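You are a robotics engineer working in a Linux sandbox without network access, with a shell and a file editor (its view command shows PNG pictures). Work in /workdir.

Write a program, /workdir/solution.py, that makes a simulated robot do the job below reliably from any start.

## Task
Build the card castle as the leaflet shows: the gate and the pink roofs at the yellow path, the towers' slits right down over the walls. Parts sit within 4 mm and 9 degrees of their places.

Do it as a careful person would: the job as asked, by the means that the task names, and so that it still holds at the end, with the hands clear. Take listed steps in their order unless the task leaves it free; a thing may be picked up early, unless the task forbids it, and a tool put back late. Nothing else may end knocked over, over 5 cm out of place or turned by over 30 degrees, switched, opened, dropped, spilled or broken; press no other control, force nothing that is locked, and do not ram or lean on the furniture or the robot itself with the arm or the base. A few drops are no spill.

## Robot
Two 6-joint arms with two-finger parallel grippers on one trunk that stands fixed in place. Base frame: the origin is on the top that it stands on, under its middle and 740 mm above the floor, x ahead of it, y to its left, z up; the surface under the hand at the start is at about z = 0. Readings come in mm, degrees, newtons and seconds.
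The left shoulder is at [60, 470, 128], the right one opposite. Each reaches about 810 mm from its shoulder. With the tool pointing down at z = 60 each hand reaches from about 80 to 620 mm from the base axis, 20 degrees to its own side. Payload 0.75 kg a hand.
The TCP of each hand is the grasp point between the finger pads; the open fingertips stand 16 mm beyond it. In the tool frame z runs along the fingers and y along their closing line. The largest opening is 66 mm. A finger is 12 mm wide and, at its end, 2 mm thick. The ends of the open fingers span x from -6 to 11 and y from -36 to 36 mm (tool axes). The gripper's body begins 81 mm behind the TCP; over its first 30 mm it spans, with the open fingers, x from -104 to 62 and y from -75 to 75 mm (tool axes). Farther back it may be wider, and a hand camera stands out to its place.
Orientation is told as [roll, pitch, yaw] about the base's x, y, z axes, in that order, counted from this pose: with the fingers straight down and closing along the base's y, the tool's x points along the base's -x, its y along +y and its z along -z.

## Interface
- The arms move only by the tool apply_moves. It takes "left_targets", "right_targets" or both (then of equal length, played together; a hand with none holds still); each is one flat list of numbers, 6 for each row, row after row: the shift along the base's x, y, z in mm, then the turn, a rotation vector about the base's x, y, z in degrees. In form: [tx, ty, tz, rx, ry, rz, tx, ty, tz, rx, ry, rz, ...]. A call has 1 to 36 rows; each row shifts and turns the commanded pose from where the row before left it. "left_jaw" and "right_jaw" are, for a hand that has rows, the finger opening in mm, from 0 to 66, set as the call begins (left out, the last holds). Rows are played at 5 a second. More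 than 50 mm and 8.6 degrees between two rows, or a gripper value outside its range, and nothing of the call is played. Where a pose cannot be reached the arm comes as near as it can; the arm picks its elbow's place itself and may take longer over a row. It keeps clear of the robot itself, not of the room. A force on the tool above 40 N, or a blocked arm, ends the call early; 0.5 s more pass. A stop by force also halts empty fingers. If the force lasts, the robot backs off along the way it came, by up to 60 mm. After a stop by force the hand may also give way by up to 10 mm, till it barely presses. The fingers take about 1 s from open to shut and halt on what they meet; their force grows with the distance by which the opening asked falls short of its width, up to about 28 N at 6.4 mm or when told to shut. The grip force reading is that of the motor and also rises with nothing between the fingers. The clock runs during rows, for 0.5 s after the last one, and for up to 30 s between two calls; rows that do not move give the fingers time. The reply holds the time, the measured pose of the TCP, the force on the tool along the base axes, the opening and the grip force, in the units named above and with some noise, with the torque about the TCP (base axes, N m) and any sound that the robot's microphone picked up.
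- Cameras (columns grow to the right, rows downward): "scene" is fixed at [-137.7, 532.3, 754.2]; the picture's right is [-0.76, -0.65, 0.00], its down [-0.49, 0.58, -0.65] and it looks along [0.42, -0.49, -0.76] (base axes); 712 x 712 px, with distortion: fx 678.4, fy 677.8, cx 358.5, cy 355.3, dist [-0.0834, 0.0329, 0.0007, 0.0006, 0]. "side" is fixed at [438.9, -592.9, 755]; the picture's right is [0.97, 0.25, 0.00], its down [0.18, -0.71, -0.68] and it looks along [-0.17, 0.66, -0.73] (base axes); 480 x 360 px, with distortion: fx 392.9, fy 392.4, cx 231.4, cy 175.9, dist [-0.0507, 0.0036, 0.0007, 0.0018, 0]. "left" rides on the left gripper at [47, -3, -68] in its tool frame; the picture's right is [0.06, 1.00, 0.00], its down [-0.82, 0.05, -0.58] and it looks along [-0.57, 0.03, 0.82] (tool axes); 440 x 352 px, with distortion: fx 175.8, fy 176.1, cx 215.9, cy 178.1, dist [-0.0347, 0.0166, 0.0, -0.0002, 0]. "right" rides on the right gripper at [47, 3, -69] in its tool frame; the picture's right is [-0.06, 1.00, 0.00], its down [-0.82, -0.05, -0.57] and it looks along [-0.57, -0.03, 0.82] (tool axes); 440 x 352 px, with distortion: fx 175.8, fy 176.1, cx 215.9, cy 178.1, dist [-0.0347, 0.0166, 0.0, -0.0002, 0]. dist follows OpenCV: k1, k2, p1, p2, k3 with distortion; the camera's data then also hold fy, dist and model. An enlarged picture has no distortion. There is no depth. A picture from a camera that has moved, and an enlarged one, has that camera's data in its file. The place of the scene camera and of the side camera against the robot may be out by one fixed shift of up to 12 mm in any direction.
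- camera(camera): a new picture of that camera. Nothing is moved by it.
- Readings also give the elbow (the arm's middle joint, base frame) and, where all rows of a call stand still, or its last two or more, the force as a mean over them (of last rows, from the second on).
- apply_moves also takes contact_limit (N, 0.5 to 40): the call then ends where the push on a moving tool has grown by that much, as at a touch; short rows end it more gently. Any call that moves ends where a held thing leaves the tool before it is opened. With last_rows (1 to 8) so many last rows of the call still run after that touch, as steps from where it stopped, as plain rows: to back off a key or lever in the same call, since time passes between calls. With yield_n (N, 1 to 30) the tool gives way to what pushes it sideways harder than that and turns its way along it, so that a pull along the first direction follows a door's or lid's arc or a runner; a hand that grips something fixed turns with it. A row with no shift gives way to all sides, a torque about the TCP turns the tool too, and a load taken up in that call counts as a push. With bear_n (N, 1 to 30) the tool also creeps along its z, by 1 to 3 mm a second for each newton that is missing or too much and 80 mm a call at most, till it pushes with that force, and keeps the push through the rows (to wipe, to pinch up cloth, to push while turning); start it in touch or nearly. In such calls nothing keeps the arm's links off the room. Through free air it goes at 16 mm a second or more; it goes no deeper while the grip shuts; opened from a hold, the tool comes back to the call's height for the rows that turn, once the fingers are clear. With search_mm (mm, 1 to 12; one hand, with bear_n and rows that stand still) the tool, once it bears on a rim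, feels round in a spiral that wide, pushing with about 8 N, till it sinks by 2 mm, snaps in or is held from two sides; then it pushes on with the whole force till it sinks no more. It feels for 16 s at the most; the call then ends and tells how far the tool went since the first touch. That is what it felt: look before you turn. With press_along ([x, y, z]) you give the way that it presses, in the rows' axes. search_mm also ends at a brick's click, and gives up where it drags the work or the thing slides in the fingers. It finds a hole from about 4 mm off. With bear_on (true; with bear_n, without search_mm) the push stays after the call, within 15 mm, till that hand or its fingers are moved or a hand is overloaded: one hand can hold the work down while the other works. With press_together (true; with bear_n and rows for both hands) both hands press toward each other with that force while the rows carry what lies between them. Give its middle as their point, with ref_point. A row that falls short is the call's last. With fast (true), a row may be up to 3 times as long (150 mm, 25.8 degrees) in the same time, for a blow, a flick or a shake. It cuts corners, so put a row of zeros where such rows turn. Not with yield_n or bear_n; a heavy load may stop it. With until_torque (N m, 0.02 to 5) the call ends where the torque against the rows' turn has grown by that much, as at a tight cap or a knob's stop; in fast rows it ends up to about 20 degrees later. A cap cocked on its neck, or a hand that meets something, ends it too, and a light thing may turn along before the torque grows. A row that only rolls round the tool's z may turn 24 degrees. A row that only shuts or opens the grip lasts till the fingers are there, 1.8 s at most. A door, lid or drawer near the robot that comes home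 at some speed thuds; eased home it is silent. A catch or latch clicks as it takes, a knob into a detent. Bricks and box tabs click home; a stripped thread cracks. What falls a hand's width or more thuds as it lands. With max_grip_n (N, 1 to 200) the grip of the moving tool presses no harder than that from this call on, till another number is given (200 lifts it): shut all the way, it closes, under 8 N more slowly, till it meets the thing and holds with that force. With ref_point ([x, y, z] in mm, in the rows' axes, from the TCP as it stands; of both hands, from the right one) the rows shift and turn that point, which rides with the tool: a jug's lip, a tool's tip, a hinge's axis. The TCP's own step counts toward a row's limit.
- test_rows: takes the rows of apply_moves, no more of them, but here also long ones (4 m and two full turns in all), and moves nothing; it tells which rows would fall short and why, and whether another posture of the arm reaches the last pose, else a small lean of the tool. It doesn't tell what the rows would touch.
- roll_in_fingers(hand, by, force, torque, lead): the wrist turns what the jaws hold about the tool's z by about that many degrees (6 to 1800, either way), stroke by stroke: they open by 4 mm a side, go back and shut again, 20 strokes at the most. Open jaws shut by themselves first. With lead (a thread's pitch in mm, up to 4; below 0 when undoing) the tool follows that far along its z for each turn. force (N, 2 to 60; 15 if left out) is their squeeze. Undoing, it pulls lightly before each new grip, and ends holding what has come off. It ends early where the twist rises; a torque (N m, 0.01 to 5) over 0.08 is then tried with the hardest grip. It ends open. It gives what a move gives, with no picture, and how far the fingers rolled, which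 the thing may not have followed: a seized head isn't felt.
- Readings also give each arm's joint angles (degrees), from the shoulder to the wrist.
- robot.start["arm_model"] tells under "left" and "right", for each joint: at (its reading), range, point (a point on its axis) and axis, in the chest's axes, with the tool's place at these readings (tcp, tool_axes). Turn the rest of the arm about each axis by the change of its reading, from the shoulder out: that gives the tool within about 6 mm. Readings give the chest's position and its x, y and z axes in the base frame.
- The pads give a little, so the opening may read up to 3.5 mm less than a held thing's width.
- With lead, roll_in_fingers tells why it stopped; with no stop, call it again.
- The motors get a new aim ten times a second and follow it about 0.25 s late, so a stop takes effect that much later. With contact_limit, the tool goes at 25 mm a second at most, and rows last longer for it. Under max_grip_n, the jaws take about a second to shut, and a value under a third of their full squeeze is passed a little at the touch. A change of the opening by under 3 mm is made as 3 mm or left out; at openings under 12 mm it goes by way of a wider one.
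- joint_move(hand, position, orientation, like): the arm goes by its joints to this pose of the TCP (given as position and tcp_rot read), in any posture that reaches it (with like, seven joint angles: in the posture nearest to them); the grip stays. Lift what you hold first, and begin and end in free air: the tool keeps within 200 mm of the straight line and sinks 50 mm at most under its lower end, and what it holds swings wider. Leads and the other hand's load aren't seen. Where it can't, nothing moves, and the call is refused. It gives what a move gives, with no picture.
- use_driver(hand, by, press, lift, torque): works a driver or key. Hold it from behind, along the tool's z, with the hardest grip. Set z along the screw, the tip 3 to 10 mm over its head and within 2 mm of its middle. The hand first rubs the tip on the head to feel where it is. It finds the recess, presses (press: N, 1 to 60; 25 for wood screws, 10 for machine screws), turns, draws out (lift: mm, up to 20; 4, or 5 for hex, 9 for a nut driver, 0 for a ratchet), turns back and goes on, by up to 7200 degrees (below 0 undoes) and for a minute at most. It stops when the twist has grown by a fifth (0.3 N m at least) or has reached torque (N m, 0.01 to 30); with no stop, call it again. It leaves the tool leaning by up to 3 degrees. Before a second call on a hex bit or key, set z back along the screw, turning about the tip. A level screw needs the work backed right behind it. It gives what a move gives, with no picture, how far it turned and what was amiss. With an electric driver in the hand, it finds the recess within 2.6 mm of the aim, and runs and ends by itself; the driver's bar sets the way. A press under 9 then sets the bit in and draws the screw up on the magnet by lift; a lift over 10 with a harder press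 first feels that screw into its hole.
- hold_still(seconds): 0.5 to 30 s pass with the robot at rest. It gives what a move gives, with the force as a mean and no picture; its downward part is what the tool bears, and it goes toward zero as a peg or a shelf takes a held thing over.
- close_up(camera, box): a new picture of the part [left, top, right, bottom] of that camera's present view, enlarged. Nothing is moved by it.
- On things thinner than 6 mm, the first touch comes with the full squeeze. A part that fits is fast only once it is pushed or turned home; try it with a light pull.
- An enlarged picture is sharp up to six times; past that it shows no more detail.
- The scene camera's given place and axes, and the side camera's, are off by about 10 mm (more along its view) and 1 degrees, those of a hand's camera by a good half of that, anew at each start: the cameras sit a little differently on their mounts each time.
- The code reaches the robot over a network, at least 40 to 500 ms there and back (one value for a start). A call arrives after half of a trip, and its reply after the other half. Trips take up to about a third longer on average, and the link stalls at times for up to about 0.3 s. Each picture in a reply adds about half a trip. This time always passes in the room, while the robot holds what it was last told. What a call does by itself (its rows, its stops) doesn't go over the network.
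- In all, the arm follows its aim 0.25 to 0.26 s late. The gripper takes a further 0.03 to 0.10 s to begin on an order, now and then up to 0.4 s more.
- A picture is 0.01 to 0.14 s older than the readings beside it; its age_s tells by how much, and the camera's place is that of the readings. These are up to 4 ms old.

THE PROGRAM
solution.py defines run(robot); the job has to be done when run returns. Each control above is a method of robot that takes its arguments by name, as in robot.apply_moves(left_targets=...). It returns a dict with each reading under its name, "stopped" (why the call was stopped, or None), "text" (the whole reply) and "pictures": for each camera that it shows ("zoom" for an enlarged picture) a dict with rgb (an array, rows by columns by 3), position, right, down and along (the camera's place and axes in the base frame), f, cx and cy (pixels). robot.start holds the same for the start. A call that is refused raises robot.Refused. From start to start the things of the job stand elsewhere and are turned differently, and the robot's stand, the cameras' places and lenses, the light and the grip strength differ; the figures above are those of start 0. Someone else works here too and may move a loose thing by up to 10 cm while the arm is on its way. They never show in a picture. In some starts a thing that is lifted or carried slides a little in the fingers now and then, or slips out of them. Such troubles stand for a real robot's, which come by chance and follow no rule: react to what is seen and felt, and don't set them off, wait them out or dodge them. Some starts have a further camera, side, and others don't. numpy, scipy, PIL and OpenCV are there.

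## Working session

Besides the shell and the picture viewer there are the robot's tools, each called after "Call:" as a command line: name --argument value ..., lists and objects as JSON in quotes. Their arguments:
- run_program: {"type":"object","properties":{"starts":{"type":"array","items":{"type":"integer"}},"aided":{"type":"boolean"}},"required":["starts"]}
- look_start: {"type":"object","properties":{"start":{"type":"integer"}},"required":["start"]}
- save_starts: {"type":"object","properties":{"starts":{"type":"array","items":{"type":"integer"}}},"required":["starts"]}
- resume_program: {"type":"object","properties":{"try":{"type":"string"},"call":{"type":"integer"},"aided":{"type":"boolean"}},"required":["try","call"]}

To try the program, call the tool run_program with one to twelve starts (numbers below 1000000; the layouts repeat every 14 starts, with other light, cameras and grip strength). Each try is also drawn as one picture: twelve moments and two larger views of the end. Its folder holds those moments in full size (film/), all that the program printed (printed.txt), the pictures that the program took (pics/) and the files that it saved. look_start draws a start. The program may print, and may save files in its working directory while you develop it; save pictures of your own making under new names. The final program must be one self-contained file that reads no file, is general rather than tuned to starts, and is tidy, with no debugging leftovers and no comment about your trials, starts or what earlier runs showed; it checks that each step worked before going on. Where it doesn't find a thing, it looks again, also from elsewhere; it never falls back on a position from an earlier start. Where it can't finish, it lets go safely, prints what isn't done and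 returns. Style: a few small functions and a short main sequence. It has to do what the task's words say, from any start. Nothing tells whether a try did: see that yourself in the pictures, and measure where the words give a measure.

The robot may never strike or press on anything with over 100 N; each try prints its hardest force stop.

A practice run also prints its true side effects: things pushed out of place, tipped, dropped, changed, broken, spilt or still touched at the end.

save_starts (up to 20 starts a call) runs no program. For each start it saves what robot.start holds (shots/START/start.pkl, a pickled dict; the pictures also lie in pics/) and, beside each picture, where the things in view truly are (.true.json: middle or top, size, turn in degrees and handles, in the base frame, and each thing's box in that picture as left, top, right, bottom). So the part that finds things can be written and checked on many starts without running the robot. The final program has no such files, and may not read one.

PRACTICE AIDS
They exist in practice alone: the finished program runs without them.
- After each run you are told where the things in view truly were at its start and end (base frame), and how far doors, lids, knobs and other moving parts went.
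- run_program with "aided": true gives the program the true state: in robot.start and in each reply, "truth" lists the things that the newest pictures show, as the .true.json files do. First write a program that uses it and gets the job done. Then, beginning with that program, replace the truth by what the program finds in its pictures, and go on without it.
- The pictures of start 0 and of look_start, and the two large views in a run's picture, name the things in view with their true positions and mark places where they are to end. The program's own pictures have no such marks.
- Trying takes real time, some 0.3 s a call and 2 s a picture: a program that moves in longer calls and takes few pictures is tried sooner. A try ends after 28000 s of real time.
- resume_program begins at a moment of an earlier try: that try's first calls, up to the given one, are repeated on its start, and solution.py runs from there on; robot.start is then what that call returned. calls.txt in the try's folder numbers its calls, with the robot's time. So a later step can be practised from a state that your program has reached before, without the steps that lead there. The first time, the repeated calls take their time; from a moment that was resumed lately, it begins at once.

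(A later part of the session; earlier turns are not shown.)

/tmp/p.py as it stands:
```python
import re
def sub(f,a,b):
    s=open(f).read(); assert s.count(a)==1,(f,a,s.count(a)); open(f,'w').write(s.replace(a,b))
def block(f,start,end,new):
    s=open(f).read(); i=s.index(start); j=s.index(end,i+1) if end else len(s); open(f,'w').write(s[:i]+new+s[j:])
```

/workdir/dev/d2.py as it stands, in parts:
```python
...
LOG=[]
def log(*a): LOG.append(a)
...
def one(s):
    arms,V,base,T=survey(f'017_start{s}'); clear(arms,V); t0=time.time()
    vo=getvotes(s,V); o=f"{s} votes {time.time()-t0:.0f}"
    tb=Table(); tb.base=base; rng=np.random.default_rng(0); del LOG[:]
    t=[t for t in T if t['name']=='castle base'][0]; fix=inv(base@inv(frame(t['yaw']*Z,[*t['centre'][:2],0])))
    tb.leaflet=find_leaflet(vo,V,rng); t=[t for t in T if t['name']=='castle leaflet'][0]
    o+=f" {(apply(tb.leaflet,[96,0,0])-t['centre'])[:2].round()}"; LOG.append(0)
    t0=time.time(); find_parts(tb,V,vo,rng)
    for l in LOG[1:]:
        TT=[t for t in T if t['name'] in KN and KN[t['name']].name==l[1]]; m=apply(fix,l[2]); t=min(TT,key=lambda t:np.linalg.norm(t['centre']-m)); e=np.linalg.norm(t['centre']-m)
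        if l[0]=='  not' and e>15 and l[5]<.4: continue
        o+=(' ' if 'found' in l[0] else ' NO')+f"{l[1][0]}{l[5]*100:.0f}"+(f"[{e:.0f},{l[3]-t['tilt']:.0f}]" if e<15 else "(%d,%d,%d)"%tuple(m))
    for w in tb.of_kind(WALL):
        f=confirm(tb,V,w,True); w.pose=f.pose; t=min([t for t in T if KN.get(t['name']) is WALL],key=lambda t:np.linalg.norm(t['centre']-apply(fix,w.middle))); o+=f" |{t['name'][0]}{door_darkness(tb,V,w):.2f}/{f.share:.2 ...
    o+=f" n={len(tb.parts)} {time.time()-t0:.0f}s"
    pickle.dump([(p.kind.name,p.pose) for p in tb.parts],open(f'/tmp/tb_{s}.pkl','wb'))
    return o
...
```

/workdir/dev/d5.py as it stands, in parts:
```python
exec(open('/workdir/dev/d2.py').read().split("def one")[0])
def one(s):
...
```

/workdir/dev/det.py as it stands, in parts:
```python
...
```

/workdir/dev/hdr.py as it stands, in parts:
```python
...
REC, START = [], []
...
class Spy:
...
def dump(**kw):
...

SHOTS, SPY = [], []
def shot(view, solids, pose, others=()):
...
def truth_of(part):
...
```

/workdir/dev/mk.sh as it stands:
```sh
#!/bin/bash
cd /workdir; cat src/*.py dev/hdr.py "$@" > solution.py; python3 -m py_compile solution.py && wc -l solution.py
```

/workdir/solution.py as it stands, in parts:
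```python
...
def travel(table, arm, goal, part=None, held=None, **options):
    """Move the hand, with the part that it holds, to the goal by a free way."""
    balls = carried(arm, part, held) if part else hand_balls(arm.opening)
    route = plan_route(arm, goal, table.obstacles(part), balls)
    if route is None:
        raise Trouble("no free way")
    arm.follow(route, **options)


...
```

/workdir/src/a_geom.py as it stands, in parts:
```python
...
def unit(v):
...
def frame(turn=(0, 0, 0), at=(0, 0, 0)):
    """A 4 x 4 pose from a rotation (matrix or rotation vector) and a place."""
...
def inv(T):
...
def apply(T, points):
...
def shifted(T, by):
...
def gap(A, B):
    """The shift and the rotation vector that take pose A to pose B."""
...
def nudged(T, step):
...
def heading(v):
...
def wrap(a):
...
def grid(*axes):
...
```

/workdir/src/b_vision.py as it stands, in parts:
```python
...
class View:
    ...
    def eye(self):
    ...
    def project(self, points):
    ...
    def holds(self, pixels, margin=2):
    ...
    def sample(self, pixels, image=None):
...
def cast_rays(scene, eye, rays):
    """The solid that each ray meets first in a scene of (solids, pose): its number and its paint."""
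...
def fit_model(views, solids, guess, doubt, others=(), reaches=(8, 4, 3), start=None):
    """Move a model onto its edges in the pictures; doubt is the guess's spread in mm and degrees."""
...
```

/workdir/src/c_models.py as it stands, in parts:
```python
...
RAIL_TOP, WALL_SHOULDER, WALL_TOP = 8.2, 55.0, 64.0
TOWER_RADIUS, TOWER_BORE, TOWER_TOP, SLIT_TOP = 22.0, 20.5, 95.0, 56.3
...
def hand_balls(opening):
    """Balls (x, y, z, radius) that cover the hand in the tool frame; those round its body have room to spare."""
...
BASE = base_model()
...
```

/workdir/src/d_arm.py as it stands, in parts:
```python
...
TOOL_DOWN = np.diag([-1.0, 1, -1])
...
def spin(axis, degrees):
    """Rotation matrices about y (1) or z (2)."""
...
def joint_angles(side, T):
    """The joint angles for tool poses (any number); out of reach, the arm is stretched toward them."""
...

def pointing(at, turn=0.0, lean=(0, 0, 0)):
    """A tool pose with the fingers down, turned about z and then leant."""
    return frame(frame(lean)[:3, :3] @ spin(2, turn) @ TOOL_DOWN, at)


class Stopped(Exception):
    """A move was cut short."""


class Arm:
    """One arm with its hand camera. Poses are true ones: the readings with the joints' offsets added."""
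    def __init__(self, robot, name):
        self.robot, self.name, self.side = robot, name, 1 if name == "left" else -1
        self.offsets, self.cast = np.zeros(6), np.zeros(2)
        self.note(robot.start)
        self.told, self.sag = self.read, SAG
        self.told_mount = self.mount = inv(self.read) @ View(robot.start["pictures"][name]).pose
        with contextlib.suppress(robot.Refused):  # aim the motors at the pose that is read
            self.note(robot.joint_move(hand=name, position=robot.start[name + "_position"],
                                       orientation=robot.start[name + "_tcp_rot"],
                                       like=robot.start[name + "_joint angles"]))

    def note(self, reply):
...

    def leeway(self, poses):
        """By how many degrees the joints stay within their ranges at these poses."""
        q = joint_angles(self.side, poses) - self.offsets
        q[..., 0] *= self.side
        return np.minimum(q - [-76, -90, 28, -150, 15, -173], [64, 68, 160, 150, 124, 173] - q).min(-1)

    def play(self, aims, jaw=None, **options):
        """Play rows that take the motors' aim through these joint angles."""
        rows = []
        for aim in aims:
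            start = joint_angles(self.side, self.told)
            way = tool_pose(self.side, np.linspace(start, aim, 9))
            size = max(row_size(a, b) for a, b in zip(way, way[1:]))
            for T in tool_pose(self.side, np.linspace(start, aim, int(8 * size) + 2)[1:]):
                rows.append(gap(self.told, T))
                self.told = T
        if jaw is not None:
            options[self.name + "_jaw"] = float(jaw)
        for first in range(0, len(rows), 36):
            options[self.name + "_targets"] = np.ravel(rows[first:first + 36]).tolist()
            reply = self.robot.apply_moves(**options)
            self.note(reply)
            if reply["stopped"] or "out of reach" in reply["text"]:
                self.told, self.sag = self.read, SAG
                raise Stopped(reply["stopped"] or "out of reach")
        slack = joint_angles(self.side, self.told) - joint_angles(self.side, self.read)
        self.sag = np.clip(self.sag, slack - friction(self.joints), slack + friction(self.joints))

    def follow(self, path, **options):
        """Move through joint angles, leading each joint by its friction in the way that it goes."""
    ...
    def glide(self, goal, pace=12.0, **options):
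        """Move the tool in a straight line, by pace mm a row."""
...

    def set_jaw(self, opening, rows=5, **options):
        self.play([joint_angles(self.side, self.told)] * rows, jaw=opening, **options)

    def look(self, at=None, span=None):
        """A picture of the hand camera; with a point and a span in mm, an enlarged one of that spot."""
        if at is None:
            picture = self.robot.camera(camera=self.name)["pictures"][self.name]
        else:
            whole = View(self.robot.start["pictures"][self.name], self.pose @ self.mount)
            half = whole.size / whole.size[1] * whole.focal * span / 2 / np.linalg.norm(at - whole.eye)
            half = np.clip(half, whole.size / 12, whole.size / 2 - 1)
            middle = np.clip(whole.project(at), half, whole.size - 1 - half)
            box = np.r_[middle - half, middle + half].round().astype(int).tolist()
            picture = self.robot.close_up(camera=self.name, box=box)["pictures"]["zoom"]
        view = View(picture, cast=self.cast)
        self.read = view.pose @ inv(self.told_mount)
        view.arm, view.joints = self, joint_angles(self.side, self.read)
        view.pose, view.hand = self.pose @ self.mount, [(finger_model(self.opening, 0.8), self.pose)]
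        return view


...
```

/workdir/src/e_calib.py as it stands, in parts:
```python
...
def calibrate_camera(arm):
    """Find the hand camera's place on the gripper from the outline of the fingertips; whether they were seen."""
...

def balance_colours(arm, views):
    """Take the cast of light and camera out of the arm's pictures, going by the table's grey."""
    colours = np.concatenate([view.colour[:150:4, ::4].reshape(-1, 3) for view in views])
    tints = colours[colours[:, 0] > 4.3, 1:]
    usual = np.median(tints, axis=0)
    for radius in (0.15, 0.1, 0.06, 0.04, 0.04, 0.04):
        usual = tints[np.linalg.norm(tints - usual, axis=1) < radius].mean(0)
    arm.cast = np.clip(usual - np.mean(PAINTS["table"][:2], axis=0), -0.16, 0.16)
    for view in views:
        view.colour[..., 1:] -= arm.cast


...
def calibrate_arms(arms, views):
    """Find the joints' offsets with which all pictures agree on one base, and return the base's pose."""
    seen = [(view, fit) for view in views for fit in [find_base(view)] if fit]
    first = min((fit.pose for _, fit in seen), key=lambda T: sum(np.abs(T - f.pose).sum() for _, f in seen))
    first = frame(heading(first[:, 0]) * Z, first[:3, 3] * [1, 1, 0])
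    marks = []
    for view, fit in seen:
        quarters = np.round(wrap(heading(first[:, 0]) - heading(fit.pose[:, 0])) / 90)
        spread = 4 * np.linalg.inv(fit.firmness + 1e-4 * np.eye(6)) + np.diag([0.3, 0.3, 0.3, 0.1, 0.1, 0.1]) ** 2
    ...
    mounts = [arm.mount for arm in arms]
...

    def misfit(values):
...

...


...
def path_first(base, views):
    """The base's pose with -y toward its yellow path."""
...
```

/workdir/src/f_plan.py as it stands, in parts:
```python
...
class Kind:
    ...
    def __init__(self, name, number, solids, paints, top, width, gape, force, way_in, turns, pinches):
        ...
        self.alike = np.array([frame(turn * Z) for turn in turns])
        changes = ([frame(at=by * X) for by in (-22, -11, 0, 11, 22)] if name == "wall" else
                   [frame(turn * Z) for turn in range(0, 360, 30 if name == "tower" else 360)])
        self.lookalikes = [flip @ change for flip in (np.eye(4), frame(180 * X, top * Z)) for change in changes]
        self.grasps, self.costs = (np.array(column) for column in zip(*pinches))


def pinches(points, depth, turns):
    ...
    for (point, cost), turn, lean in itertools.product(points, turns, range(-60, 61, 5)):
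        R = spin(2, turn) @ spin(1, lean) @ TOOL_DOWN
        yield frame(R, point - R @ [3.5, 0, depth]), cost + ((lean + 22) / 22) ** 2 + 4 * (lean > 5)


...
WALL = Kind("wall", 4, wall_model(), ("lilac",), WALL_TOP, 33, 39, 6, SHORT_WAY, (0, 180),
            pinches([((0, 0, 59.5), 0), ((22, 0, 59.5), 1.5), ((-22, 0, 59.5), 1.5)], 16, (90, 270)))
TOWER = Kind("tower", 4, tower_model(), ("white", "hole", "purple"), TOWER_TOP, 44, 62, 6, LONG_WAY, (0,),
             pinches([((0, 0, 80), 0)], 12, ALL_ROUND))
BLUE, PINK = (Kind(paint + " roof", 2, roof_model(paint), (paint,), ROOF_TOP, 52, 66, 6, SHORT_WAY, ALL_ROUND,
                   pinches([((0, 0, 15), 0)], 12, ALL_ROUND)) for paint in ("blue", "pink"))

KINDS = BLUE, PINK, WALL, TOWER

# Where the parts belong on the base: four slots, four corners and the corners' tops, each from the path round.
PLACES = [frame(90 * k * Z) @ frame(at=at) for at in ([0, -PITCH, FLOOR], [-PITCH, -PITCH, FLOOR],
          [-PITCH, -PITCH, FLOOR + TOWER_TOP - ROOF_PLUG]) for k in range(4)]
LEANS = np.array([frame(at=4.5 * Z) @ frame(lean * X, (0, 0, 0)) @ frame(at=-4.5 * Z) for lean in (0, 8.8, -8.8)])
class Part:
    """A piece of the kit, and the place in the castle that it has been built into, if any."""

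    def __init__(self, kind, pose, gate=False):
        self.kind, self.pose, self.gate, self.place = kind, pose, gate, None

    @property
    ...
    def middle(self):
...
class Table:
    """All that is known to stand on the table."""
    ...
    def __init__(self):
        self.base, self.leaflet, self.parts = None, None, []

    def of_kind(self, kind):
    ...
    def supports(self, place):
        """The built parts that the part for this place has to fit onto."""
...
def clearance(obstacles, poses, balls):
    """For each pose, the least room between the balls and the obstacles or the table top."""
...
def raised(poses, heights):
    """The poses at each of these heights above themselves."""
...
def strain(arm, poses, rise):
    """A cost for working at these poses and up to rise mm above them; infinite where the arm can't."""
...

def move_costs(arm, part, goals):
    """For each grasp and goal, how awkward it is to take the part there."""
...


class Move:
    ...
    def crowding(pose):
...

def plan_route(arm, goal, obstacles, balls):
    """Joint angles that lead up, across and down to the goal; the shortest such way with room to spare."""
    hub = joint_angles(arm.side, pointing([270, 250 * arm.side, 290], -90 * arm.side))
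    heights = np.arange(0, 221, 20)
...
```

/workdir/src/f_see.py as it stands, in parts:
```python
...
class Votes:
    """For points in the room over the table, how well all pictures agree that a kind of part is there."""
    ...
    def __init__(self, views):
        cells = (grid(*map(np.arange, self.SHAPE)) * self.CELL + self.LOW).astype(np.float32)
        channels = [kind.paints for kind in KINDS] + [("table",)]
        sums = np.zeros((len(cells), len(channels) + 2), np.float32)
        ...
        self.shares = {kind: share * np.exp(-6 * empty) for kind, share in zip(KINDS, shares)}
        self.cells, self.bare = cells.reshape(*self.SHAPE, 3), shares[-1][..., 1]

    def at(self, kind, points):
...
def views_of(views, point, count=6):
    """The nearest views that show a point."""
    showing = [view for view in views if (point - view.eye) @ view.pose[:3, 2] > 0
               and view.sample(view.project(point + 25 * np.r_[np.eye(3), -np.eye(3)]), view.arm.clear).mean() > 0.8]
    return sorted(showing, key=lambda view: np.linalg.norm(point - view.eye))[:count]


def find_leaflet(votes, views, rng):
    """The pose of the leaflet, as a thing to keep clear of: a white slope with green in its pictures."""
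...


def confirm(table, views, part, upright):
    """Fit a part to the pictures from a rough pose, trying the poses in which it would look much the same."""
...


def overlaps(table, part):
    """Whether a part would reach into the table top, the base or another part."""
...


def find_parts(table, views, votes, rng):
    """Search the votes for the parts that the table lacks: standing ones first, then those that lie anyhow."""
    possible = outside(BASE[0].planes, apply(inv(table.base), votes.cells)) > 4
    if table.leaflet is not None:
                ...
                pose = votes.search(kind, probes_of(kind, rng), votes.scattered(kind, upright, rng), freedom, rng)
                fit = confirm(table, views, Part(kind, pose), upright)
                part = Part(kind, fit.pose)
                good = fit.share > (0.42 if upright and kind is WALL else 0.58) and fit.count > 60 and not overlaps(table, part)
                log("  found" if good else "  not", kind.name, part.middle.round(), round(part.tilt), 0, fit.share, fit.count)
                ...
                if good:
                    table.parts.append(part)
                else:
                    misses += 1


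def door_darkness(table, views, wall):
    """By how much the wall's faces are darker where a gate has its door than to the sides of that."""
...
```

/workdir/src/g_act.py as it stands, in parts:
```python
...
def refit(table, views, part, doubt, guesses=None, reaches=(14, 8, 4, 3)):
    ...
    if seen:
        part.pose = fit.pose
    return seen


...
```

```bash
cd /workdir; cat > /tmp/q.py <<'E'
exec(open('/tmp/p.py').read())
block('src/f_see.py','def confirm','def overlaps','''def find_slits(table, views, tower):
    """The tower's pose, turned about its axis or end over end till slits and windows lie where it is dark."""
    turns, heights = grid(np.arange(0, 360, 4), np.arange(5.5, 90, 4)).reshape(90, -1, 2).transpose(2, 0, 1)
    outward, scenery = spin(2, turns)[..., 0], table.scenery(but=tower)
    marks = (((np.abs(wrap(turns)) < 5) | (np.abs(turns - 90) < 5)) & (heights < SLIT_TOP)
             | (np.abs(turns - 225) < 14) & (np.abs(np.abs(heights - 55) - 17) < 8))
    darkness = np.zeros(turns.shape)
    for view in views:
        pose = fit_model([view], TUBE, tower.pose, [2, 2, 2, 1, 1, 1], scenery, (4, 3)).pose
        points = apply(pose, TOWER_RADIUS * outward + heights[..., None] * Z)
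        rays, pixels = unit(points - view.eye), view.project(points)
        first = cast_rays([(TUBE, pose), *scenery, *view.hand], view.eye, rays.reshape(-1, 3))[0].reshape(turns.shape)
        seen = (first == 0) & view.holds(pixels) & ((rays @ pose[:3, :3] * outward).sum(-1) < -0.25)
        light = view.sample(pixels)[..., 0] * seen
        darkness += (np.clip(np.sort(light, axis=1)[:, -3:-2] - light, 0, 0.8) - 0.2) * seen
    choices = [(np.sum(np.roll(marks[::way, ::way], step + (way < 0), 0) * darkness), step, way)
               for step in range(90) for way in (1, -1)]
    merit, step, way = max(choices)
    log("slits", merit, max(m for m, s, w in choices if w != way or abs(wrap(4 * (s - step))) > 20), step, way)
    return tower.pose @ frame(4 * step * Z) @ (np.eye(4) if way > 0 else frame(180 * X, TOWER_TOP * Z))


def confirm(table, views, part, doubt, reaches=(10, 6, 4)):
    """Fit a part to the pictures from its rough pose, trying the poses in which it would look much the same."""
    kind, scenery = part.kind, table.scenery(but=part)
    fit = fit_model(views, TUBE if kind is TOWER else kind.solids, part.pose, doubt, scenery, reaches)
    if fit.share > 0.25 and kind is TOWER:
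        before, part.pose = part.pose, fit.pose
        fit.pose, part.pose = find_slits(table, views, part), before
    for _ in range(2 if fit.share > 0.25 and kind is WALL else 0):
        fit = max((fit_model(views, kind.solids, fit.pose @ change, doubt / 2, scenery, (4,))
                   for change in WALL_LOOKALIKES[:5 if part.tilt < 20 else None]), key=lambda fit: fit.count * fit.share)
    return fit_model(views, kind.solids, fit.pose, doubt, scenery, (6, 4, 3))


''')
sub('src/f_see.py','''fit = confirm(table, views, Part(kind, pose), upright)''','''part = Part(kind, pose)
                doubt = np.array([10, 10, 3, 1.5, 1.5, 15] if upright and kind is WALL else [10, 10, 10, 15, 15, 15])
                fit = confirm(table, views_of(views, part.middle), part, doubt)''')
sub('src/f_see.py','''                part = Part(kind, fit.pose)
''','''                part.pose = fit.pose
''')
sub('src/f_plan.py','''        changes = ([frame(at=by * X) for by in (-22, -11, 0, 11, 22)] if name == "wall" else
                   [frame(turn * Z) for turn in range(0, 360, 30 if name == "tower" else 360)])
        self.lookalikes = [flip @ change for flip in (np.eye(4), frame(180 * X, top * Z)) for change in changes]
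''','')
sub('src/f_plan.py','''

KINDS = BLUE, PINK, WALL, TOWER
''','''KINDS = BLUE, PINK, WALL, TOWER
TUBE = TOWER.solids[:5]  # a tower without its slits and windows
WALL_LOOKALIKES = [flip @ frame(at=by * X) for flip in (np.eye(4), frame(180 * X, WALL_TOP * Z))
                   for by in (-22, -11, 0, 11, 22)]
''')
sub('dev/d2.py','''    for l in LOG[1:]:
''','''    for l0,l in zip(LOG,LOG[1:]):
        if l[0]=='slits': continue
''')
sub('dev/d2.py','''        o+=(' ' if''','''        if l[1]=='tower' and 'found' in l[0]: p=min(tb.parts,key=lambda p:np.linalg.norm(p.middle-l[2])); o+=f" <{wrap(heading((fix@p.pose)[:,0])-t['yaw']):.0f} {l0[1]:.0f}/{l0[2]:.0f}>"
        o+=(' ' if''')
sub('dev/d2.py','confirm(tb,V,w,True)','confirm(tb,views_of(V,w.middle),w,np.array([10,10,3,1.5,1.5,15]))')
sub('dev/d2.py','''        if l[0]=='  not' and''','''        if l[1][0] in 'bp' and e<8: continue
        if l[0]=='  not' and''')
E
python3 /tmp/q.py; OMP_NUM_THREADS=1 python3 dev/d2.py STARTS
```

```text
0 votes 0 [ 1. -2.] w55[5,3] w73[4,1] w63[4,1] w70[3,0] <-1 23/6> t75[2,0] <0 59/11> t79[2,0] <-0 54/23> t85[3,0] NOt55(-96,-74,47) <-1 92/66> t70[2,0] |c0.05/0.58[5] |c0.03/0.70[4] |g0.66/0.64[4] |c0.04/0.78[3] n=12 17s
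1 votes 0 [-4.  2.] w76[1,1] w64[6,1] w67[2,0] w74[2,1] <0 5/-1> t79[1,0] <5 6/4> t84[0,0] NOt18[7,-49] <-1 78/69> t72[2,0] <-1 136/41> t88[2,-1] |c0.04/0.77[1] |c0.06/0.63[6] |c0.05/0.71[2] |g0.72/0.73[1] n=12 18s
2 votes 0 [5. 8.] w63[2,1] w72[1,1] w64[5,1] w65[1,2] <86 20/18> t78[4,0] <-0 71/21> t84[1,0] <1 154/42> t97[3,-1] <0 121/84> t73[1,0] |c0.02/0.63[3] |c0.06/0.73[2] |c0.04/0.69[5] |g0.72/0.73[1] n=12 19s
4 votes 0 [3. 3.] w73[4,1] w81[5,3] w46[6,1] w42[9,0] <-2 26/-2> t70[1,0] <-4 39/8> t74[1,0] <92 57/48> t73[3,0] <-9 3/3> t73[1,0] |c0.04/0.71[5] |c0.06/0.74[5] |c0.05/0.68[1] |g0.19/0.40[10] n=12 10s
5 votes 0 [1. 3.] w63[1,1] w62[1,2] w79[1,1] NOw53[2,1] w82[2,2] <-1 47/13> t81[1,0] <1 35/12> t83[2,1] <-0 58/28> t81[2,0] <1 106/81> t80[1,-1] |g0.72/0.63[1] |c0.06/0.63[2] |c0.05/0.79[2] |c0.07/0.82[2] n=12 19s
7 votes 0 [11. -1.] w62[1,1] w61[2,1] w56[1,0] w61[4,1] <0 56/2> t80[1,0] <0 60/21> t80[1,0] <0 65/11> t78[2,0] NOt43[2,-44] <0 63/60> t68[2,0] |c0.06/0.55[4] |c0.05/0.62[3] |g0.56/0.59[1] |c0.03/0.60[5] n=12 13s
8 votes 0 [-1. -3.] w59[3,1] w68[2,3] w67[2,1] w64[3,1] <1 49/36> t80[1,1] <2 23/6> t82[2,1] <2 40/18> t75[2,1] <-0 45/14> t73[1,0] |c0.06/0.62[4] |c0.06/0.71[2] |g0.71/0.69[2] |c0.12/0.61[2] n=12 13s
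10 votes 0 [-4. -7.] w77[4,2] w65[3,2] w66[2,1] w80[2,1] <0 27/6> t84[2,1] <1 42/6> t88[3,0] <1 55/16> t79[1,0] <1 161/45> t96[2,0] |c0.06/0.77[4] |c0.05/0.70[2] |g0.70/0.65[1] |c-0.09/0.80[2] n=12 13s
11 votes 0 [-1.  1.] w81[1,1] w74[4,2] w68[3,5] w72[1,1] <90 57/41> t81[1,0] <-1 53/15> t91[0,0] <-0 41/10> t77[2,0] <3 10/3> t84[0,1] |c0.04/0.82[1] |c0.04/0.72[4] |c0.07/0.74[5] |g0.72/0.71[2] n=12 7s
12 votes 0 [-4. -2.] w65[1,1] w53[1,2] w57[1,1] w78[3,1] <-0 35/26> t81[1,1] <89 84/68> t81[0,0] <-0 56/22> t82[2,0] <3 108/80> t92[1,-1] |c0.05/0.67[3] |c0.05/0.56[2] |g0.71/0.56[1] |c0.04/0.82[3] n=12 9s
13 votes 0 [ -0. -13.] w74[3,1] w73[5,2] w66[1,1] w70[1,1] <-0 19/15> t88[1,0] <-0 32/5> t87[1,0] <-1 29/7> t80[3,1] <180 102/90> t76[2,0] |c0.03/0.75[3] |c0.06/0.73[5] |c0.06/0.71[2] |g0.71/0.67[1] n=12 9s
20 votes 0 [-6.  8.] w81[3,1] w68[3,3] w65[3,1] w82[4,1] <1 71/48> t84[1,0] <1 102/30> t85[2,0] <0 27/3> t89[2,0] <0 40/16> t78[3,0] |c0.04/0.80[3] |c0.07/0.67[3] |g0.69/0.64[3] |c-0.09/0.83[4] n=12 8s
```

```bash
cd /workdir; cat > /tmp/q.py <<'E'
exec(open('/tmp/p.py').read())
# ---- arm
sub('src/d_arm.py','''def pointing(at, turn=0.0, lean=(0, 0, 0)):
    """A tool pose with the fingers down, turned about z and then leant."""
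    return frame(frame(lean)[:3, :3] @ spin(2, turn) @ TOOL_DOWN, at)


class Stopped(Exception):
    """A move was cut short."""
''','''def pointing(at, turn, lean):
    """A tool pose with the fingers down, leant about their closing line and turned about z."""
    return frame(spin(2, turn) @ spin(1, lean) @ TOOL_DOWN, at)


class Trouble(Exception):
    """Something isn't as planned, so the table has to be looked at afresh."""
''')
sub('src/d_arm.py','raise Stopped(','raise Trouble(')
sub('src/d_arm.py','''        self.note(robot.start)
''','''        self.clear = None  # where its pictures show past the fingers
        self.part = self.held = None  # what it holds, and that part's pose in the hand
        self.note(robot.start)
''')
sub('src/d_arm.py','''    def leeway(self''','''    def stance(self, x, y, z, turn, lean):
        """A tool pose as given for the left arm, mirrored for the right one."""
        return pointing([x, y * self.side, z], turn * self.side, lean)

    def leeway(self''')
sub('src/d_arm.py','''    def set_jaw(''','''    def swing(self, goal, **options):
        """Move to a pose by the joints' shortest way."""
        self.follow([joint_angles(self.side, goal)] * 2, **options)

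    def set_jaw(''')
sub('src/d_arm.py','''        view.arm, view.joints = self, joint_angles(self.side, self.read)
''','''        view.arm, view.joints, view.close = self, joint_angles(self.side, self.read), at is not None
''')
# ---- calibration
sub('src/e_calib.py','''    for view in views:
        view.colour[..., 1:] -= arm.cast
''','''    for view in views:
        view.colour[..., 1:] -= arm.cast
    bright = np.percentile([view.colour[1:-1, 1:-1, 0] for view in views], 85, axis=0) > 4.55
    arm.clear = cv2.erode(np.pad(bright.astype(np.float32), 1), np.ones((7, 7)))
''')
sub('src/e_calib.py','''def balance_colours(arm, views):
    """Take the cast of light and camera out of the arm's pictures, going by the table's grey."""''','''def calibrate_colours(arm, views):
    """Take the colour cast out of the arm's pictures, going by the table's grey, and see what its fingers hide."""''')
sub('src/e_calib.py','''    first = min(''','''    if len(seen) < 6:
        raise Trouble("the base isn't seen")
    first = min(''')
# ---- planning
sub('src/f_plan.py','''        R = spin(2, turn) @ spin(1, lean) @ TOOL_DOWN
        yield frame(R, point - R @ [3.5, 0, depth]), cost''','''        yield pointing(point, turn, lean) @ frame(at=[-3.5, 0, -depth]), cost''')
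sub('src/f_plan.py','''    def __init__(self, kind, pose, gate=False):
        self.kind, self.pose, self.gate, self.place = kind, pose, gate, None
''','''    def __init__(self, kind, pose):
        self.kind, self.pose, self.gate, self.place = kind, pose, False, None
''')
sub('src/f_plan.py','''        self.base, self.leaflet, self.parts = None, None, []
''','''        self.base, self.leaflet, self.spots, self.parts = None, None, None, []
        self.rng = np.random.default_rng(0)

    def loose(self):
        return [part for part in self.parts if part.place is None]

    def built(self):
        return [part for part in self.parts if part.place is not None]

    def move_base(self, pose):
        for part in self.built():
            part.pose = pose @ inv(self.base) @ part.pose
        self.base = pose

    def work_left(self):
        """The leaflet's steps that aren't finished, each with its places that are still empty."""
        steps = [(name, [place for place in places if place not in [part.place for part in self.parts]])
                 for name, places in STEPS.items()]
        return [(name, places) for name, places in steps if places]

    def seats(self, kind, place):
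        return self.base @ PLACES[place] @ kind.alike

    def is_seated(self, part, place):
        gaps = np.array([gap(seat, part.pose) for seat in self.seats(part.kind, place)])
        turn = np.linalg.norm(gaps[:, 3:], axis=1).min()
        return np.linalg.norm(gaps[0, :3]) < 3.3 and turn < (11 if part.kind is WALL else 7.5)

    def is_on_base(self, part):
        return np.abs(apply(inv(self.base) @ part.pose, part.kind.cloud)[:, :2]).max(1).min() < 99
''')
sub('src/f_plan.py','''LEANS = ''','''STEPS = {"gate": [0], "wall": [1, 2, 3], "tower": [4, 5, 6, 7], "blue roof": [10, 11], "pink roof": [8, 9]}
LEANS = ''')
block('src/f_plan.py','def move_costs','def plan_route','''def crowding(obstacles, pose, balls):
    """A cost for the hand's nearness to other things at this pose and on the way down to it."""
    room = clearance(obstacles, raised(pose, (0, 20, 45, 70)), balls).min()
    return np.inf if room < 1 else max(0, 8 - room) / 3


def pick_costs(arm, kind, poses):
    """For each grasp, how awkward it is to take a part that is at this pose, or at each of several."""
    picks = poses[..., None, :, :] @ kind.grasps
    costs = kind.costs + strain(arm, picks, 60) + (np.degrees(np.arcsin(picks[..., 2, 1])) / 10) ** 2
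    return np.where(picks[..., 2, 2] < -0.4, costs, np.inf)


def move_costs(arm, part, goals):
    """For each grasp and goal, how awkward it is to take the part there."""
    kind, costs = part.kind, pick_costs(arm, part.kind, part.pose)
    usable, table = np.isfinite(costs), np.full((len(costs), len(goals)), np.inf)
    table[usable] = costs[usable, None] + strain(arm, goals @ kind.grasps[usable, None], kind.entry + 20)
    return table


class Move:
    """A plan for one arm to take a part with a grasp to a goal, which may be a place in the castle."""

    def __init__(self, cost, arm, part, grasp, goal):
        self.cost, self.arm, self.part, self.grasp, self.goal, self.place = cost, arm, part, grasp, goal, None


def plan_move(table, arms, part, goals, extra=0.0, ignored=None):
    """The least awkward way to take the part to one of the goals without touching anything else, or None."""
    obstacles, balls, known = table.obstacles(part, ignored), hand_balls(part.kind.gape), {}

    def crowded(pose):
        key = (pose.round(2) + 0.0).tobytes()
        if key not in known:
            known[key] = crowding(obstacles, pose, balls)
        return known[key]

    costs = np.concatenate([move_costs(arm, part, goals) + extra for arm in arms])
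    best = Move(np.inf, None, part, None, None)
    for row in np.argsort(costs.min(1, initial=np.inf)):
        if costs[row].min(initial=np.inf) >= best.cost - 0.3:
            break
        arm, grasp = arms[row // len(part.kind.grasps)], part.kind.grasps[row % len(part.kind.grasps)]
        with_pick = costs[row] + crowded(part.pose @ grasp)
        for column in np.argsort(with_pick):
            if with_pick[column] >= best.cost - 0.1:
                break
            cost = with_pick[column] + crowded(goals[column] @ grasp)
            if cost < best.cost:
                best = Move(cost, arm, part, grasp, goals[column])
    return best if best.arm else None


def easiest_goal(table, arm, goals, extra=0.0):
    """The goal to which the arm can best take the part as it sits in the fingers, or None."""
    poses, obstacles, balls = goals @ inv(arm.held), table.obstacles(arm.part), hand_balls(arm.part.kind.gape - 4)
    costs = strain(arm, poses, arm.part.kind.entry + 20) + extra
    for k in np.flatnonzero(np.isfinite(costs)):
        costs[k] += crowding(obstacles, poses[k], balls) + np.linalg.norm(gap(arm.pose, poses[k])[3:]) / 200
    return goals[costs.argmin()] if np.isfinite(costs).any() else None


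def resting_poses(table, arms, part):
    """Poses in which a tower or roof can stand out of the way, and how awkward it is to build it in from each."""
    kind, obstacles = part.kind, table.obstacles(part)
    room = obstacles.query(table.spots + [[20 * Z], [70 * Z]])[0].min(0)
    chosen = table.rng.choice(np.flatnonzero(room >= min(48, room.max())), 250)
    poses = np.array([frame(table.rng.uniform(0, 360) * Z, spot) for spot in table.spots[chosen]])
    seats = np.concatenate([table.seats(kind, place)[::3] for place in dict(table.work_left())[part.name]])
    onward = [(pick_costs(arm, kind, poses) + strain(arm, seats[:, None] @ kind.grasps, kind.entry + 20).min(0)).min(1)
              for arm in arms]
    return poses, np.minimum(np.min(onward, axis=0), 20) + np.clip(85 - room[chosen], 0, None) / 10


def plan_aside(table, arms, part):
    return None if part.kind is WALL else plan_move(table, arms, part, *resting_poses(table, arms, part))


def plan_building(table, arms, parts, places):
    """The easiest move in the best pairing of parts and places, or None."""
    moves = {(part, place): plan_move(table, arms, part, table.seats(part.kind, place))
             for part in parts for place in places}
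    costs = {pair: move.cost if move else 30 for pair, move in moves.items()}
    pairings = [list(zip(parts, order)) for order in itertools.permutations(places, len(parts))]
    pairing = min(pairings, key=lambda pairs: sum(costs[pair] for pair in pairs))
    part, place = min(pairing, key=costs.get)
    log("costs", [(part.middle.round()[:2], [round(costs[part, p], 1) for p in places]) for part in parts])
    if moves[part, place]:
        moves[part, place].place = place
    return moves[part, place]


def possible_moves(table, arms):
    """Plans for the next move, from the most to the least wanted; None for each that can't be made."""
    name, places = table.work_left()[0]
    parts = [part for part in table.loose() if part.name == name]
    for part in filter(table.is_on_base, table.loose()):
        yield plan_aside(table, arms, part)
    if parts:
        yield plan_building(table, arms, parts, places)
    for part in parts:
        yield plan_aside(table, arms, part)
    for part, other in sorted(itertools.product(parts, table.loose()),
                              key=lambda pair: np.linalg.norm(pair[0].middle - pair[1].middle)):
        if other is not part and np.linalg.norm(part.middle - other.middle) < 150:
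            yield plan_aside(table, arms, other)


''')
sub('src/f_plan.py','joint_angles(arm.side, pointing([270, 250 * arm.side, 290], -90 * arm.side))','joint_angles(arm.side, arm.stance(270, 250, 290, -90, 0))')
# ---- seeing
sub('src/f_see.py','''+ [("table",)]''','''+ [("table",), ("wood",)]''')
sub('src/f_see.py','''        self.cells, self.bare = cells.reshape(*self.SHAPE, 3), shares[-1][..., 1]
''','''        self.cells, self.grounds = cells.reshape(*self.SHAPE, 3), {1: shares[-2][..., 1], 2: shares[-1][..., 2]}

    def flat_spots(self):
        """Points with bare table or board all round them."""
        disc = cv2.getStructuringElement(cv2.MORPH_ELLIPSE, (11, 11))
        return np.concatenate([self.cells[:, :, level][cv2.erode(share, disc, borderValue=0) > 0.4]
                               for level, share in self.grounds.items()])
''')
sub('src/f_see.py','''def find_leaflet(votes, views, rng):''','''def find_leaflet(views, votes, rng):''')
sub('src/f_see.py','''def find_parts(table, views, votes, rng):
    """Search the votes for the parts that the table lacks: standing ones first, then those that lie anyhow."""
''','''def find_parts(table, views, votes):
    """Search the votes for the parts that the table lacks: standing ones first, then those that lie anyhow."""
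    rng, doubtful = table.rng, []
''')
sub('src/f_see.py','''                    table.parts.append(part)
                else:
                    misses += 1
''','''                    table.parts.append(part)
                    doubtful += [part] * int(kind is TOWER or fit.share < 0.6 or part.tilt > 30 or table.is_on_base(part))
                else:
                    misses += 1
    return doubtful
''')
sub('src/f_see.py','''    """The nearest views that show a point."""
    showing = [view for view in views if (point - view.eye) @ view.pose[:3, 2] > 0
               and view.sample(view.project(point + 25 * np.r_[np.eye(3), -np.eye(3)]), view.arm.clear).mean() > 0.8]
    return sorted(showing, key=lambda view: np.linalg.norm(point - view.eye))[:count]
''','''    """The views that show a point largest."""
    def shows(view):
        pixels = view.project(point + 25 * np.r_[np.eye(3), -np.eye(3)])
        clear = view.holds(pixels) if view.close else view.sample(pixels, view.arm.clear)
        return (point - view.eye) @ view.pose[:3, 2] > 0 and clear.mean() > 0.8

    return sorted(filter(shows, views), key=lambda view: np.linalg.norm(point - view.eye) / view.focal[0])[:count]
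''')
E
python3 /tmp/q.py
cat > src/g_act.py <<'E'


# ---------------------------------------------------------------- moving about and looking closely

def travel(table, arm, goal, **options):
    """Move the hand, with the part that it holds, to the goal by a free way."""
    balls = hand_balls(arm.opening)
    if arm.part:
        balls = np.r_[balls, np.insert(apply(arm.held, arm.part.kind.coarse), 3, 3.0, axis=1)]
    route = plan_route(arm, goal, table.obstacles(arm.part), balls)
    if route is None:
        raise Trouble("there is no free way")
    arm.follow(route, **options)


def park(table, arms, but=None):
    """Take the open hands out of the way, to where their cameras see the castle from two corners."""
    for arm in sorted(arms, key=lambda arm: arm.pose[1, 3] * arm.side):
        goal = arm.stance(350, 280, 270, -125, -30)
        if arm is not but and np.linalg.norm(gap(arm.pose, goal)[:3]) > 30:
            travel(table, arm, goal, jaw=66)


def refit(table, views, part, doubt, guesses=None, reaches=(14, 8, 4, 3)):
    """Correct a part's pose from pictures, starting from the best of some guesses; whether it was seen."""
    scenery = table.scenery(but=part)
    fits = [fit_model(views, part.kind.solids, guess, doubt, scenery, reaches)
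            for guess in ([part.pose] if guesses is None else guesses)]
    fit = max(fits, key=lambda fit: fit.count * fit.share)
    log("refit", part.name, gap(part.pose, fit.pose), fit.share, [int(f.count) for f in fits][:3], *[shot(view, part.kind.solids, fit.pose, scenery) for view in views])
    seen = fit.share > 0.5 and fit.count > 30
    if seen:
        part.pose = fit.pose
    return seen


def refit_base(table, view, doubt=(3, 3, 1.5, 0.3, 0.3, 1)):
    """Correct the poses of the base and of all that is built on it; whether it was seen."""
    fit = fit_model([view], BASE, table.base, doubt, table.scenery(base=False), (10, 5, 3))
    log("base", gap(table.base, fit.pose), fit.share, fit.count, shot(view, BASE, fit.pose, table.scenery(base=False)))
    seen = fit.share > 0.5 and fit.count > 40
    if seen:
        table.move_base(fit.pose)
    return seen


def align(table, view):
    """Correct a picture's pose so that it shows the base where that is known to be; whether it shows it."""
    known = table.base
    seen = refit_base(table, view, (6, 6, 4, 1, 1, 1.5))
    view.move(known @ inv(table.base))
    table.move_base(known)
    return seen


def inspect(table, arms):
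    """Look at the castle with both parked hands, and make sure that its uppermost parts sit in their places."""
    park(table, arms)
    views = [arm.look(apply(table.base, 60 * Z), 300) for arm in arms]
    if not any(refit_base(table, view, (6, 6, 4, 1, 1, 1.5)) for view in views):
        raise Trouble("the base isn't where it was")
    views = [view for view in views if align(table, view)]
    covered = [under for part in table.built() for under in table.supports(part.place)]
    for part in table.built():
        guesses = table.base @ PLACES[part.place] @ (LEANS if part.kind is WALL else LEANS[:1])
        seen = refit(table, views, part, [1, 1, 1, 1.5, 1.5, 1.5], guesses, (5, 3))
        log("   built", part.name, part.place, gap(PLACES[part.place], inv(table.base) @ part.pose), truth_of(part))
        if part not in covered and not (seen and table.is_seated(part, part.place)):
            part.place = None
            raise Trouble(f"a {part.name} doesn't sit in its place")


def walk_round(table, arms, point, count=3):
    """Enlarged pictures of a point, taken aslant from sides that lie as far apart as can be."""
    obstacles, balls, views, turns = table.obstacles(), hand_balls(66), [], []
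    choices = [(arm, turn, pointing(point, turn, -40) @ frame(at=[-15, 0, -150]))
               for arm in arms for turn in range(0, 360, 15)]
    choices = [(arm, turn, pose) for arm, turn, pose in choices
               if arm.leeway(raised(pose, (0, 60))).min() > 3 and clearance(obstacles, pose[None], balls) > 15]
    for _ in range(count if choices else 0):
        arm, turn, pose = max(choices, key=lambda choice: min([120] + [abs(wrap(choice[1] - done)) for done in turns])
                              + point[1] * choice[0].side / 10)
        park(table, arms, but=arm)
        travel(table, arm, pose)
        views.append(arm.look(point, 170))
        turns.append(turn)
    return views


# ---------------------------------------------------------------- taking a part and putting it down

def settle(arm, held, goal, within):
    """Correct the hand's pose till the point that it carries rests at the goal."""
    for _ in range(8):
        miss = gap(arm.pose @ held, goal)
        if np.hypot(*miss[:2]) < within and abs(miss[2]) < 2 * within:
            return
        arm.glide(goal @ inv(held), 3)


def lower(arm, start, goal):
    """Lower the hand in short steps; whether it got there without being held up."""
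    way, lags = gap(start, goal), [0.0]
    count = int(-way[2] / 3) + 1
    for share in [*np.arange(1, count + 1) / count, 1, 1]:
        aim = nudged(start, way * share)
        arm.glide(aim, 1.5)
        lags.append(-gap(arm.pose, aim)[2])
        if min(lags[-2:]) > 3.5 or gap(arm.pose, goal)[2] > -0.8:
            break
    return lags[-1] < 3


def pick(table, arm, part, grasp):
    """Take the part and lift it."""
    kind = part.kind
    travel(table, arm, shifted(part.pose @ grasp, 55 * Z), jaw=kind.gape)
    guesses = [shifted(part.pose, by) for by in grid([0, -7, 7], [0, -7, 7], [0])]
    if not refit(table, [arm.look(part.middle, 140)], part, [5, 5, 3, 2, 2, 4], guesses):
        raise Trouble(f"a {part.name} isn't where it was")
    arm.glide(shifted(part.pose @ grasp, 12 * Z), 8)
    settle(arm, inv(grasp), shifted(part.pose, 12 * Z), 1.5)
    if not refit(table, [arm.look(part.middle, 140)], part, [5, 5, 3, 2, 2, 4]):
        raise Trouble(f"a {part.name} isn't where it was")
    if not lower(arm, shifted(part.pose @ grasp, 12 * Z), part.pose @ grasp):
        raise Trouble("the fingers met something")
    arm.set_jaw(0, rows=8, max_grip_n=kind.force)
    log("gripped", arm.opening, arm.grip, gap(arm.pose, part.pose @ grasp))
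    arm.part, arm.held, part.place = part, inv(arm.pose) @ part.pose, None
    arm.glide(shifted(arm.pose, 18 * Z), 3)
    arm.glide(shifted(arm.pose, 30 * Z), 8)
    check_hold(table, arm)


def watch(arm):
    """An enlarged picture of the held part's lower end and what is round it."""
    view = arm.look(apply(arm.pose @ arm.held, 0.3 * arm.part.kind.top * Z), 150)
    arm.part.pose = arm.pose @ arm.held
    return view


def is_holding(arm):
    return arm.part is not None and abs(arm.opening - arm.part.kind.width + 1) < 5


def check_hold(table, arm):
    """See how the part sits in the fingers, where it may have swung or slid."""
    if not is_holding(arm):
        raise Trouble(f"the {arm.part.name} isn't in the fingers")
    view, pivot = watch(arm), frame(at=[3.5, 0, 13])
    guesses = [shifted(arm.pose @ pivot @ frame(swing * Y) @ inv(pivot) @ arm.held, -slide * Z)
               for swing in range(-24, 25, 6) for slide in (0, 6, 12)]
    if not any(refit(table, [view], arm.part, [3, 3, 3, 4, 4, 4], poses) for poses in (None, guesses)):
        raise Trouble(f"the {arm.part.name} has slipped")
    arm.held = inv(arm.pose) @ arm.part.pose


def entry_offset(table, place):
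    """By how much the tops of the parts that a place's part meets are off their places, in the base's axes."""
    offset = np.zeros(3)
    for part in table.supports(place):
        pose, seat = inv(table.base) @ part.pose, PLACES[part.place]
        if part.kind is WALL:
            top = apply(PLACES[place], WALL_SHOULDER * Z)
            offset += pose[:3, 1] * ((pose[:3, 3] - top) @ pose[:3, 1]) * [1, 1, 0]
        else:
            offset += apply(pose, TOWER_TOP * Z) - apply(seat, TOWER_TOP * Z)
    return offset


def insert(table, arm, seat, offset):
    """Lower the held part into its seat, looking after each step; whether it went in."""
    part = arm.part
    for number, (height, share) in enumerate(part.kind.way_in):
        for push in range(3):
            aim = table.base @ shifted(seat, height * Z + share * offset)
            arm.glide(aim @ inv(arm.held), 1.5 if number else 4)
            if number == 0:
                settle(arm, arm.held, aim, 0.8)
            view = watch(arm)
            refit_base(table, view)
            seen = refit(table, [view], part, [2, 2, 2, 3, 3, 3])
            miss = gap(part.pose, table.base @ shifted(seat, height * Z + share * offset))
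            log("  insert", height, miss, arm.opening)
            if not seen or np.hypot(*miss[3:5]) > 4.5 or (push == 2 and miss[2] < -3):
                return False
            if miss[2] > (-3 if height else -1.2):
                break
    return True


def let_go(arm):
    arm.set_jaw(arm.part.kind.gape, rows=4)
    arm.part = None
    arm.glide(shifted(arm.pose, 15 * Z), 3)
    arm.glide(shifted(arm.pose, 35 * Z), 10)


def build_in(table, arm, place):
    """Carry the held part to its place in the castle and put it in."""
    part, kind = arm.part, arm.part.kind
    for attempt in range(5):
        goal = easiest_goal(table, arm, table.seats(kind, place))
        if goal is None:
            raise Trouble(f"the {part.name} sits badly in the fingers")
        seat = inv(table.base) @ goal
        travel(table, arm, table.base @ shifted(seat, (kind.entry + 15) * Z + entry_offset(table, place)) @ inv(arm.held))
        check_hold(table, arm)
        if not refit_base(table, arm.look()):
            raise Trouble("the base isn't where it was")
        view = arm.look(apply(table.base @ seat, kind.entry * Z), 110)
        for support in table.supports(place):
            refit(table, [view], support, [1, 1, 1, 1, 1, 1], reaches=(8, 4, 3))
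        log("offset", entry_offset(table, place))
        if insert(table, arm, seat, entry_offset(table, place)):
            part.place = place
            return let_go(arm)
        arm.glide(shifted(arm.pose, (kind.entry + 15 - gap(table.base @ seat, arm.pose @ arm.held)[2]) * Z), 3)
        check_hold(table, arm)
    raise Trouble(f"the {part.name} doesn't go in")


def set_down(table, arm, goal):
    """Stand the held part on the table."""
    travel(table, arm, shifted(goal, 35 * Z) @ inv(arm.held))
    with contextlib.suppress(Trouble):
        check_hold(table, arm)
    start = shifted(goal, 10 * Z) @ inv(arm.held)
    arm.glide(start, 4)
    lower(arm, start, goal @ inv(arm.held))
    arm.part.pose = goal
    let_go(arm)


def make_move(table, arms):
    """Build the next part in, or first move one that is in the way or lies badly."""
    move = next(filter(None, possible_moves(table, arms)), None)
    if move is None:
        raise Trouble(f"no {table.work_left()[0][0]} can be taken")
    log("== move", move.part.name, move.part.middle.round(), move.place, move.goal[:3, 3].round(), move.arm.name, move.cost, np.degrees(np.arctan2(move.grasp[2, 0], -move.grasp[2, 2])), len(REC))
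    park(table, arms, but=move.arm)
    pick(table, move.arm, move.part, move.grasp)
    if move.place is None:
        set_down(table, move.arm, move.goal)
    else:
        build_in(table, move.arm, move.place)
        inspect(table, arms)


def free_hand(table, arms, arm):
    """After trouble, put down what the hand still holds, open it and raise it."""
    if is_holding(arm) and arm.part.kind is not WALL:
        goal = easiest_goal(table, arm, *resting_poses(table, arms, arm.part))
        if goal is not None:
            with contextlib.suppress(Trouble):
                set_down(table, arm, goal)
    if is_holding(arm):
        height = apply(arm.pose @ arm.held, arm.part.kind.cloud)[:, 2].min()
        lower(arm, arm.pose, shifted(arm.pose, -max(height - 3, 1) * Z))
    arm.set_jaw(min(66, arm.opening + 8), rows=3)
    arm.part = None
    arm.glide(shifted(arm.pose, np.clip(200 - arm.pose[2, 3], 0, 80) * Z), 6)
E
cat > src/h_main.py <<'E'


# ---------------------------------------------------------------- looking over the table, and the job itself

# Stances (x, y, z, turn, lean) to take pictures from; the low ones are for the empty base only.
REST = 280, 450, 300, 0, 0
HIGH_TOUR = [(330, 420, 290, -140, -5), (340, 260, 290, -175, -10), (330, 90, 290, -160, 0),
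             (350, 280, 270, -125, -30), (330, 130, 290, -60, 0), (250, 330, 300, -20, -5), (200, 150, 300, 0, -10),
             (220, 130, 280, 65, -10), (160, 210, 290, 90, -5), (150, 260, 280, -140, -15)]
LOW_TOUR = [(210, 400, 300, -90, 0), (210, 290, 300, -90, 10), (200, 300, 260, -180, 0), (200, 150, 260, -180, 0),
            (170, 0, 190, -180, -25), (190, -20, 180, -90, -25), (210, 170, 290, -90, 10), (140, 20, 180, 0, 30),
            (190, -10, 180, 30, 18)]


def tour(arm, stances, jitter=np.zeros(5)):
    views = []
    for stance in stances:
        with contextlib.suppress(Trouble):
            arm.swing(arm.stance(*stance + jitter))
        views.append(arm.look())
    arm.swing(arm.stance(*REST))
    return views


def get_bearings(table, arms):
    """Calibrate cameras and arms on the base; the pictures taken for that."""
    views = []
    for arm in arms:
        x, y, z = arm.pose[:3, 3]
        arm.glide(shifted(arm.pose, [min(x, 330) - x, 0, max(0, 280 - z) * (abs(y) > 200)]), 40)
        arm.swing(arm.stance(*REST), jaw=66)
    for arm in arms:
        for stance in LOW_TOUR[:4]:
            arm.swing(arm.stance(*stance))
            if calibrate_camera(arm):
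                break
        own = tour(arm, LOW_TOUR) + tour(arm, HIGH_TOUR)
        calibrate_colours(arm, own)
        views += own
    table.base = calibrate_arms(arms, views)
    return views


def look_again(table, arms):
    """New pictures of the whole table, from stances a little off the earlier ones."""
    park(table, arms)
    for arm in arms:
        arm.swing(arm.stance(*REST), jaw=66)
    jitter = table.rng.uniform([-10, 0, 0, -15, -6], [10, 25, 15, 15, 6])
    views = [view for arm in arms for view in tour(arm, HIGH_TOUR, jitter)]
    near, scenery = views_of(views, table.base[:3, 3], 8), table.scenery(base=False)
    fit = fit_model(near, BASE, table.base, [6, 6, 2, 0.3, 0.3, 2], scenery, (10, 5, 3))
    log("base again", gap(table.base, fit.pose), fit.share)
    if fit.share < 0.55:
        fits = [fit_model(near, BASE, found.pose, [9, 9, 9, 3, 3, 3]) for found in map(find_base, near) if found]
        if not fits:
            raise Trouble("the base isn't seen")
        fit = max(fits, key=lambda fit: fit.count)
        fit.pose = path_first(fit.pose, views)
    table.move_base(fit.pose)
    return views


def study(table, arms, views, part):
    """Look closely at a part that the pictures leave in doubt, and drop it if it isn't there."""
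    close = walk_round(table, arms, part.middle)
    for view in close if table.is_on_base(part) else []:
        align(table, view)
    views += close
    fit = confirm(table, close or views_of(views, part.middle), part, np.array([8, 8, 8, 8, 8, 8]), (16, 8, 4))
    log("study", part.name, part.middle.round(), gap(part.pose, fit.pose), fit.share, *[shot(view, part.kind.solids, fit.pose, table.scenery(but=part)) for view in close])
    part.pose = fit.pose
    if fit.share < 0.5:
        table.parts.remove(part)


def take_stock(table, arms, views):
    """Find out from the pictures where every part is, and which ones sit in their places."""
    for part in table.loose():
        fit = fit_model(views_of(views, part.middle), part.kind.solids, part.pose, [4, 4, 4, 3, 3, 3],
                        table.scenery(but=part), (4, 3))
        log("known", part.name, part.middle.round(), gap(part.pose, fit.pose), fit.share)
        if fit.share < 0.52 or np.abs(gap(part.pose, fit.pose)).max() > 7 or table.is_on_base(part):
            table.parts.remove(part)
    votes = Votes(views)
    if table.leaflet is None:
        table.leaflet = find_leaflet(views, votes, table.rng)
    for part in find_parts(table, views, votes):
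        study(table, arms, views, part)
    walls = table.of_kind(WALL)
    if walls and not any(wall.gate for wall in walls):
        darkness = [door_darkness(table, views, wall) for wall in walls]
        log("doors", darkness)
        walls[np.argmax(darkness)].gate = max(darkness) > 0.3
    if table.spots is None:
        spots = votes.flat_spots()
        in_rack = [np.abs(apply(inv(wall.pose), spots)[:, :2]) < [70, 45] for wall in walls]
        table.spots = spots[~np.any([near.all(1) for near in in_rack], axis=0)] if walls else spots
    for name, places in table.work_left():
        for part, place in itertools.product(table.loose(), places):
            if part.name == name and table.is_seated(part, place):
                part.place = place
    log("stock", [(p.name, p.middle.round(), round(p.tilt), p.place) for p in table.parts], len(table.spots))
    if len(table.parts) < len(PLACES):
        raise Trouble("not all parts are seen")


def run(robot):
    table, arms = Table(), [Arm(robot, name) for name in ("left", "right")]
    for _ in range(20):
        try:
            take_stock(table, arms, get_bearings(table, arms) if table.base is None else look_again(table, arms))
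            while table.work_left():
                make_move(table, arms)
            inspect(table, arms)
            print("The castle is built.")
            return
        except (Trouble, robot.Refused) as trouble:
            print(f"Looking again: {trouble}.")
            log("!! TROUBLE", trouble, len(REC))
            for arm in arms:
                with contextlib.suppress(Trouble, robot.Refused):
                    free_hand(table, arms, arm)
    print("Not done:", ", ".join(f"{len(places)} x {name}" for name, places in table.work_left()) or "the last check")
E
cat > dev/x6.py <<'E'


_run, TABLES = run, []
_ti = Table.__init__
def _init(s): _ti(s); TABLES.append(s)
Table.__init__ = _init


def run(robot):
    try:
        _run(Spy(robot))
    except BaseException:
        import traceback; log(traceback.format_exc()); print(traceback.format_exc())
    dump(shots=SHOTS)
E
dev/mk.sh dev/x6.py; cat > dev/lg.sh <<'E'
#!/bin/bash
# short view of a run's log
for r in "$@"; do for d in /workdir/runs/$r*; do echo "### $d"; grep -E "== move|!!|study|doors|Error|File |costs|base again|calibration|fingers|$PAT" $d/log.txt | cut -c1-${W:-150}; tail -1 $d/log.txt | cut -c1-100; done; done
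E
chmod +x dev/lg.sh; sed -i 's/\$PAT/${PAT:-zzzz}/' dev/lg.sh
```

```text
1586 solution.py
```

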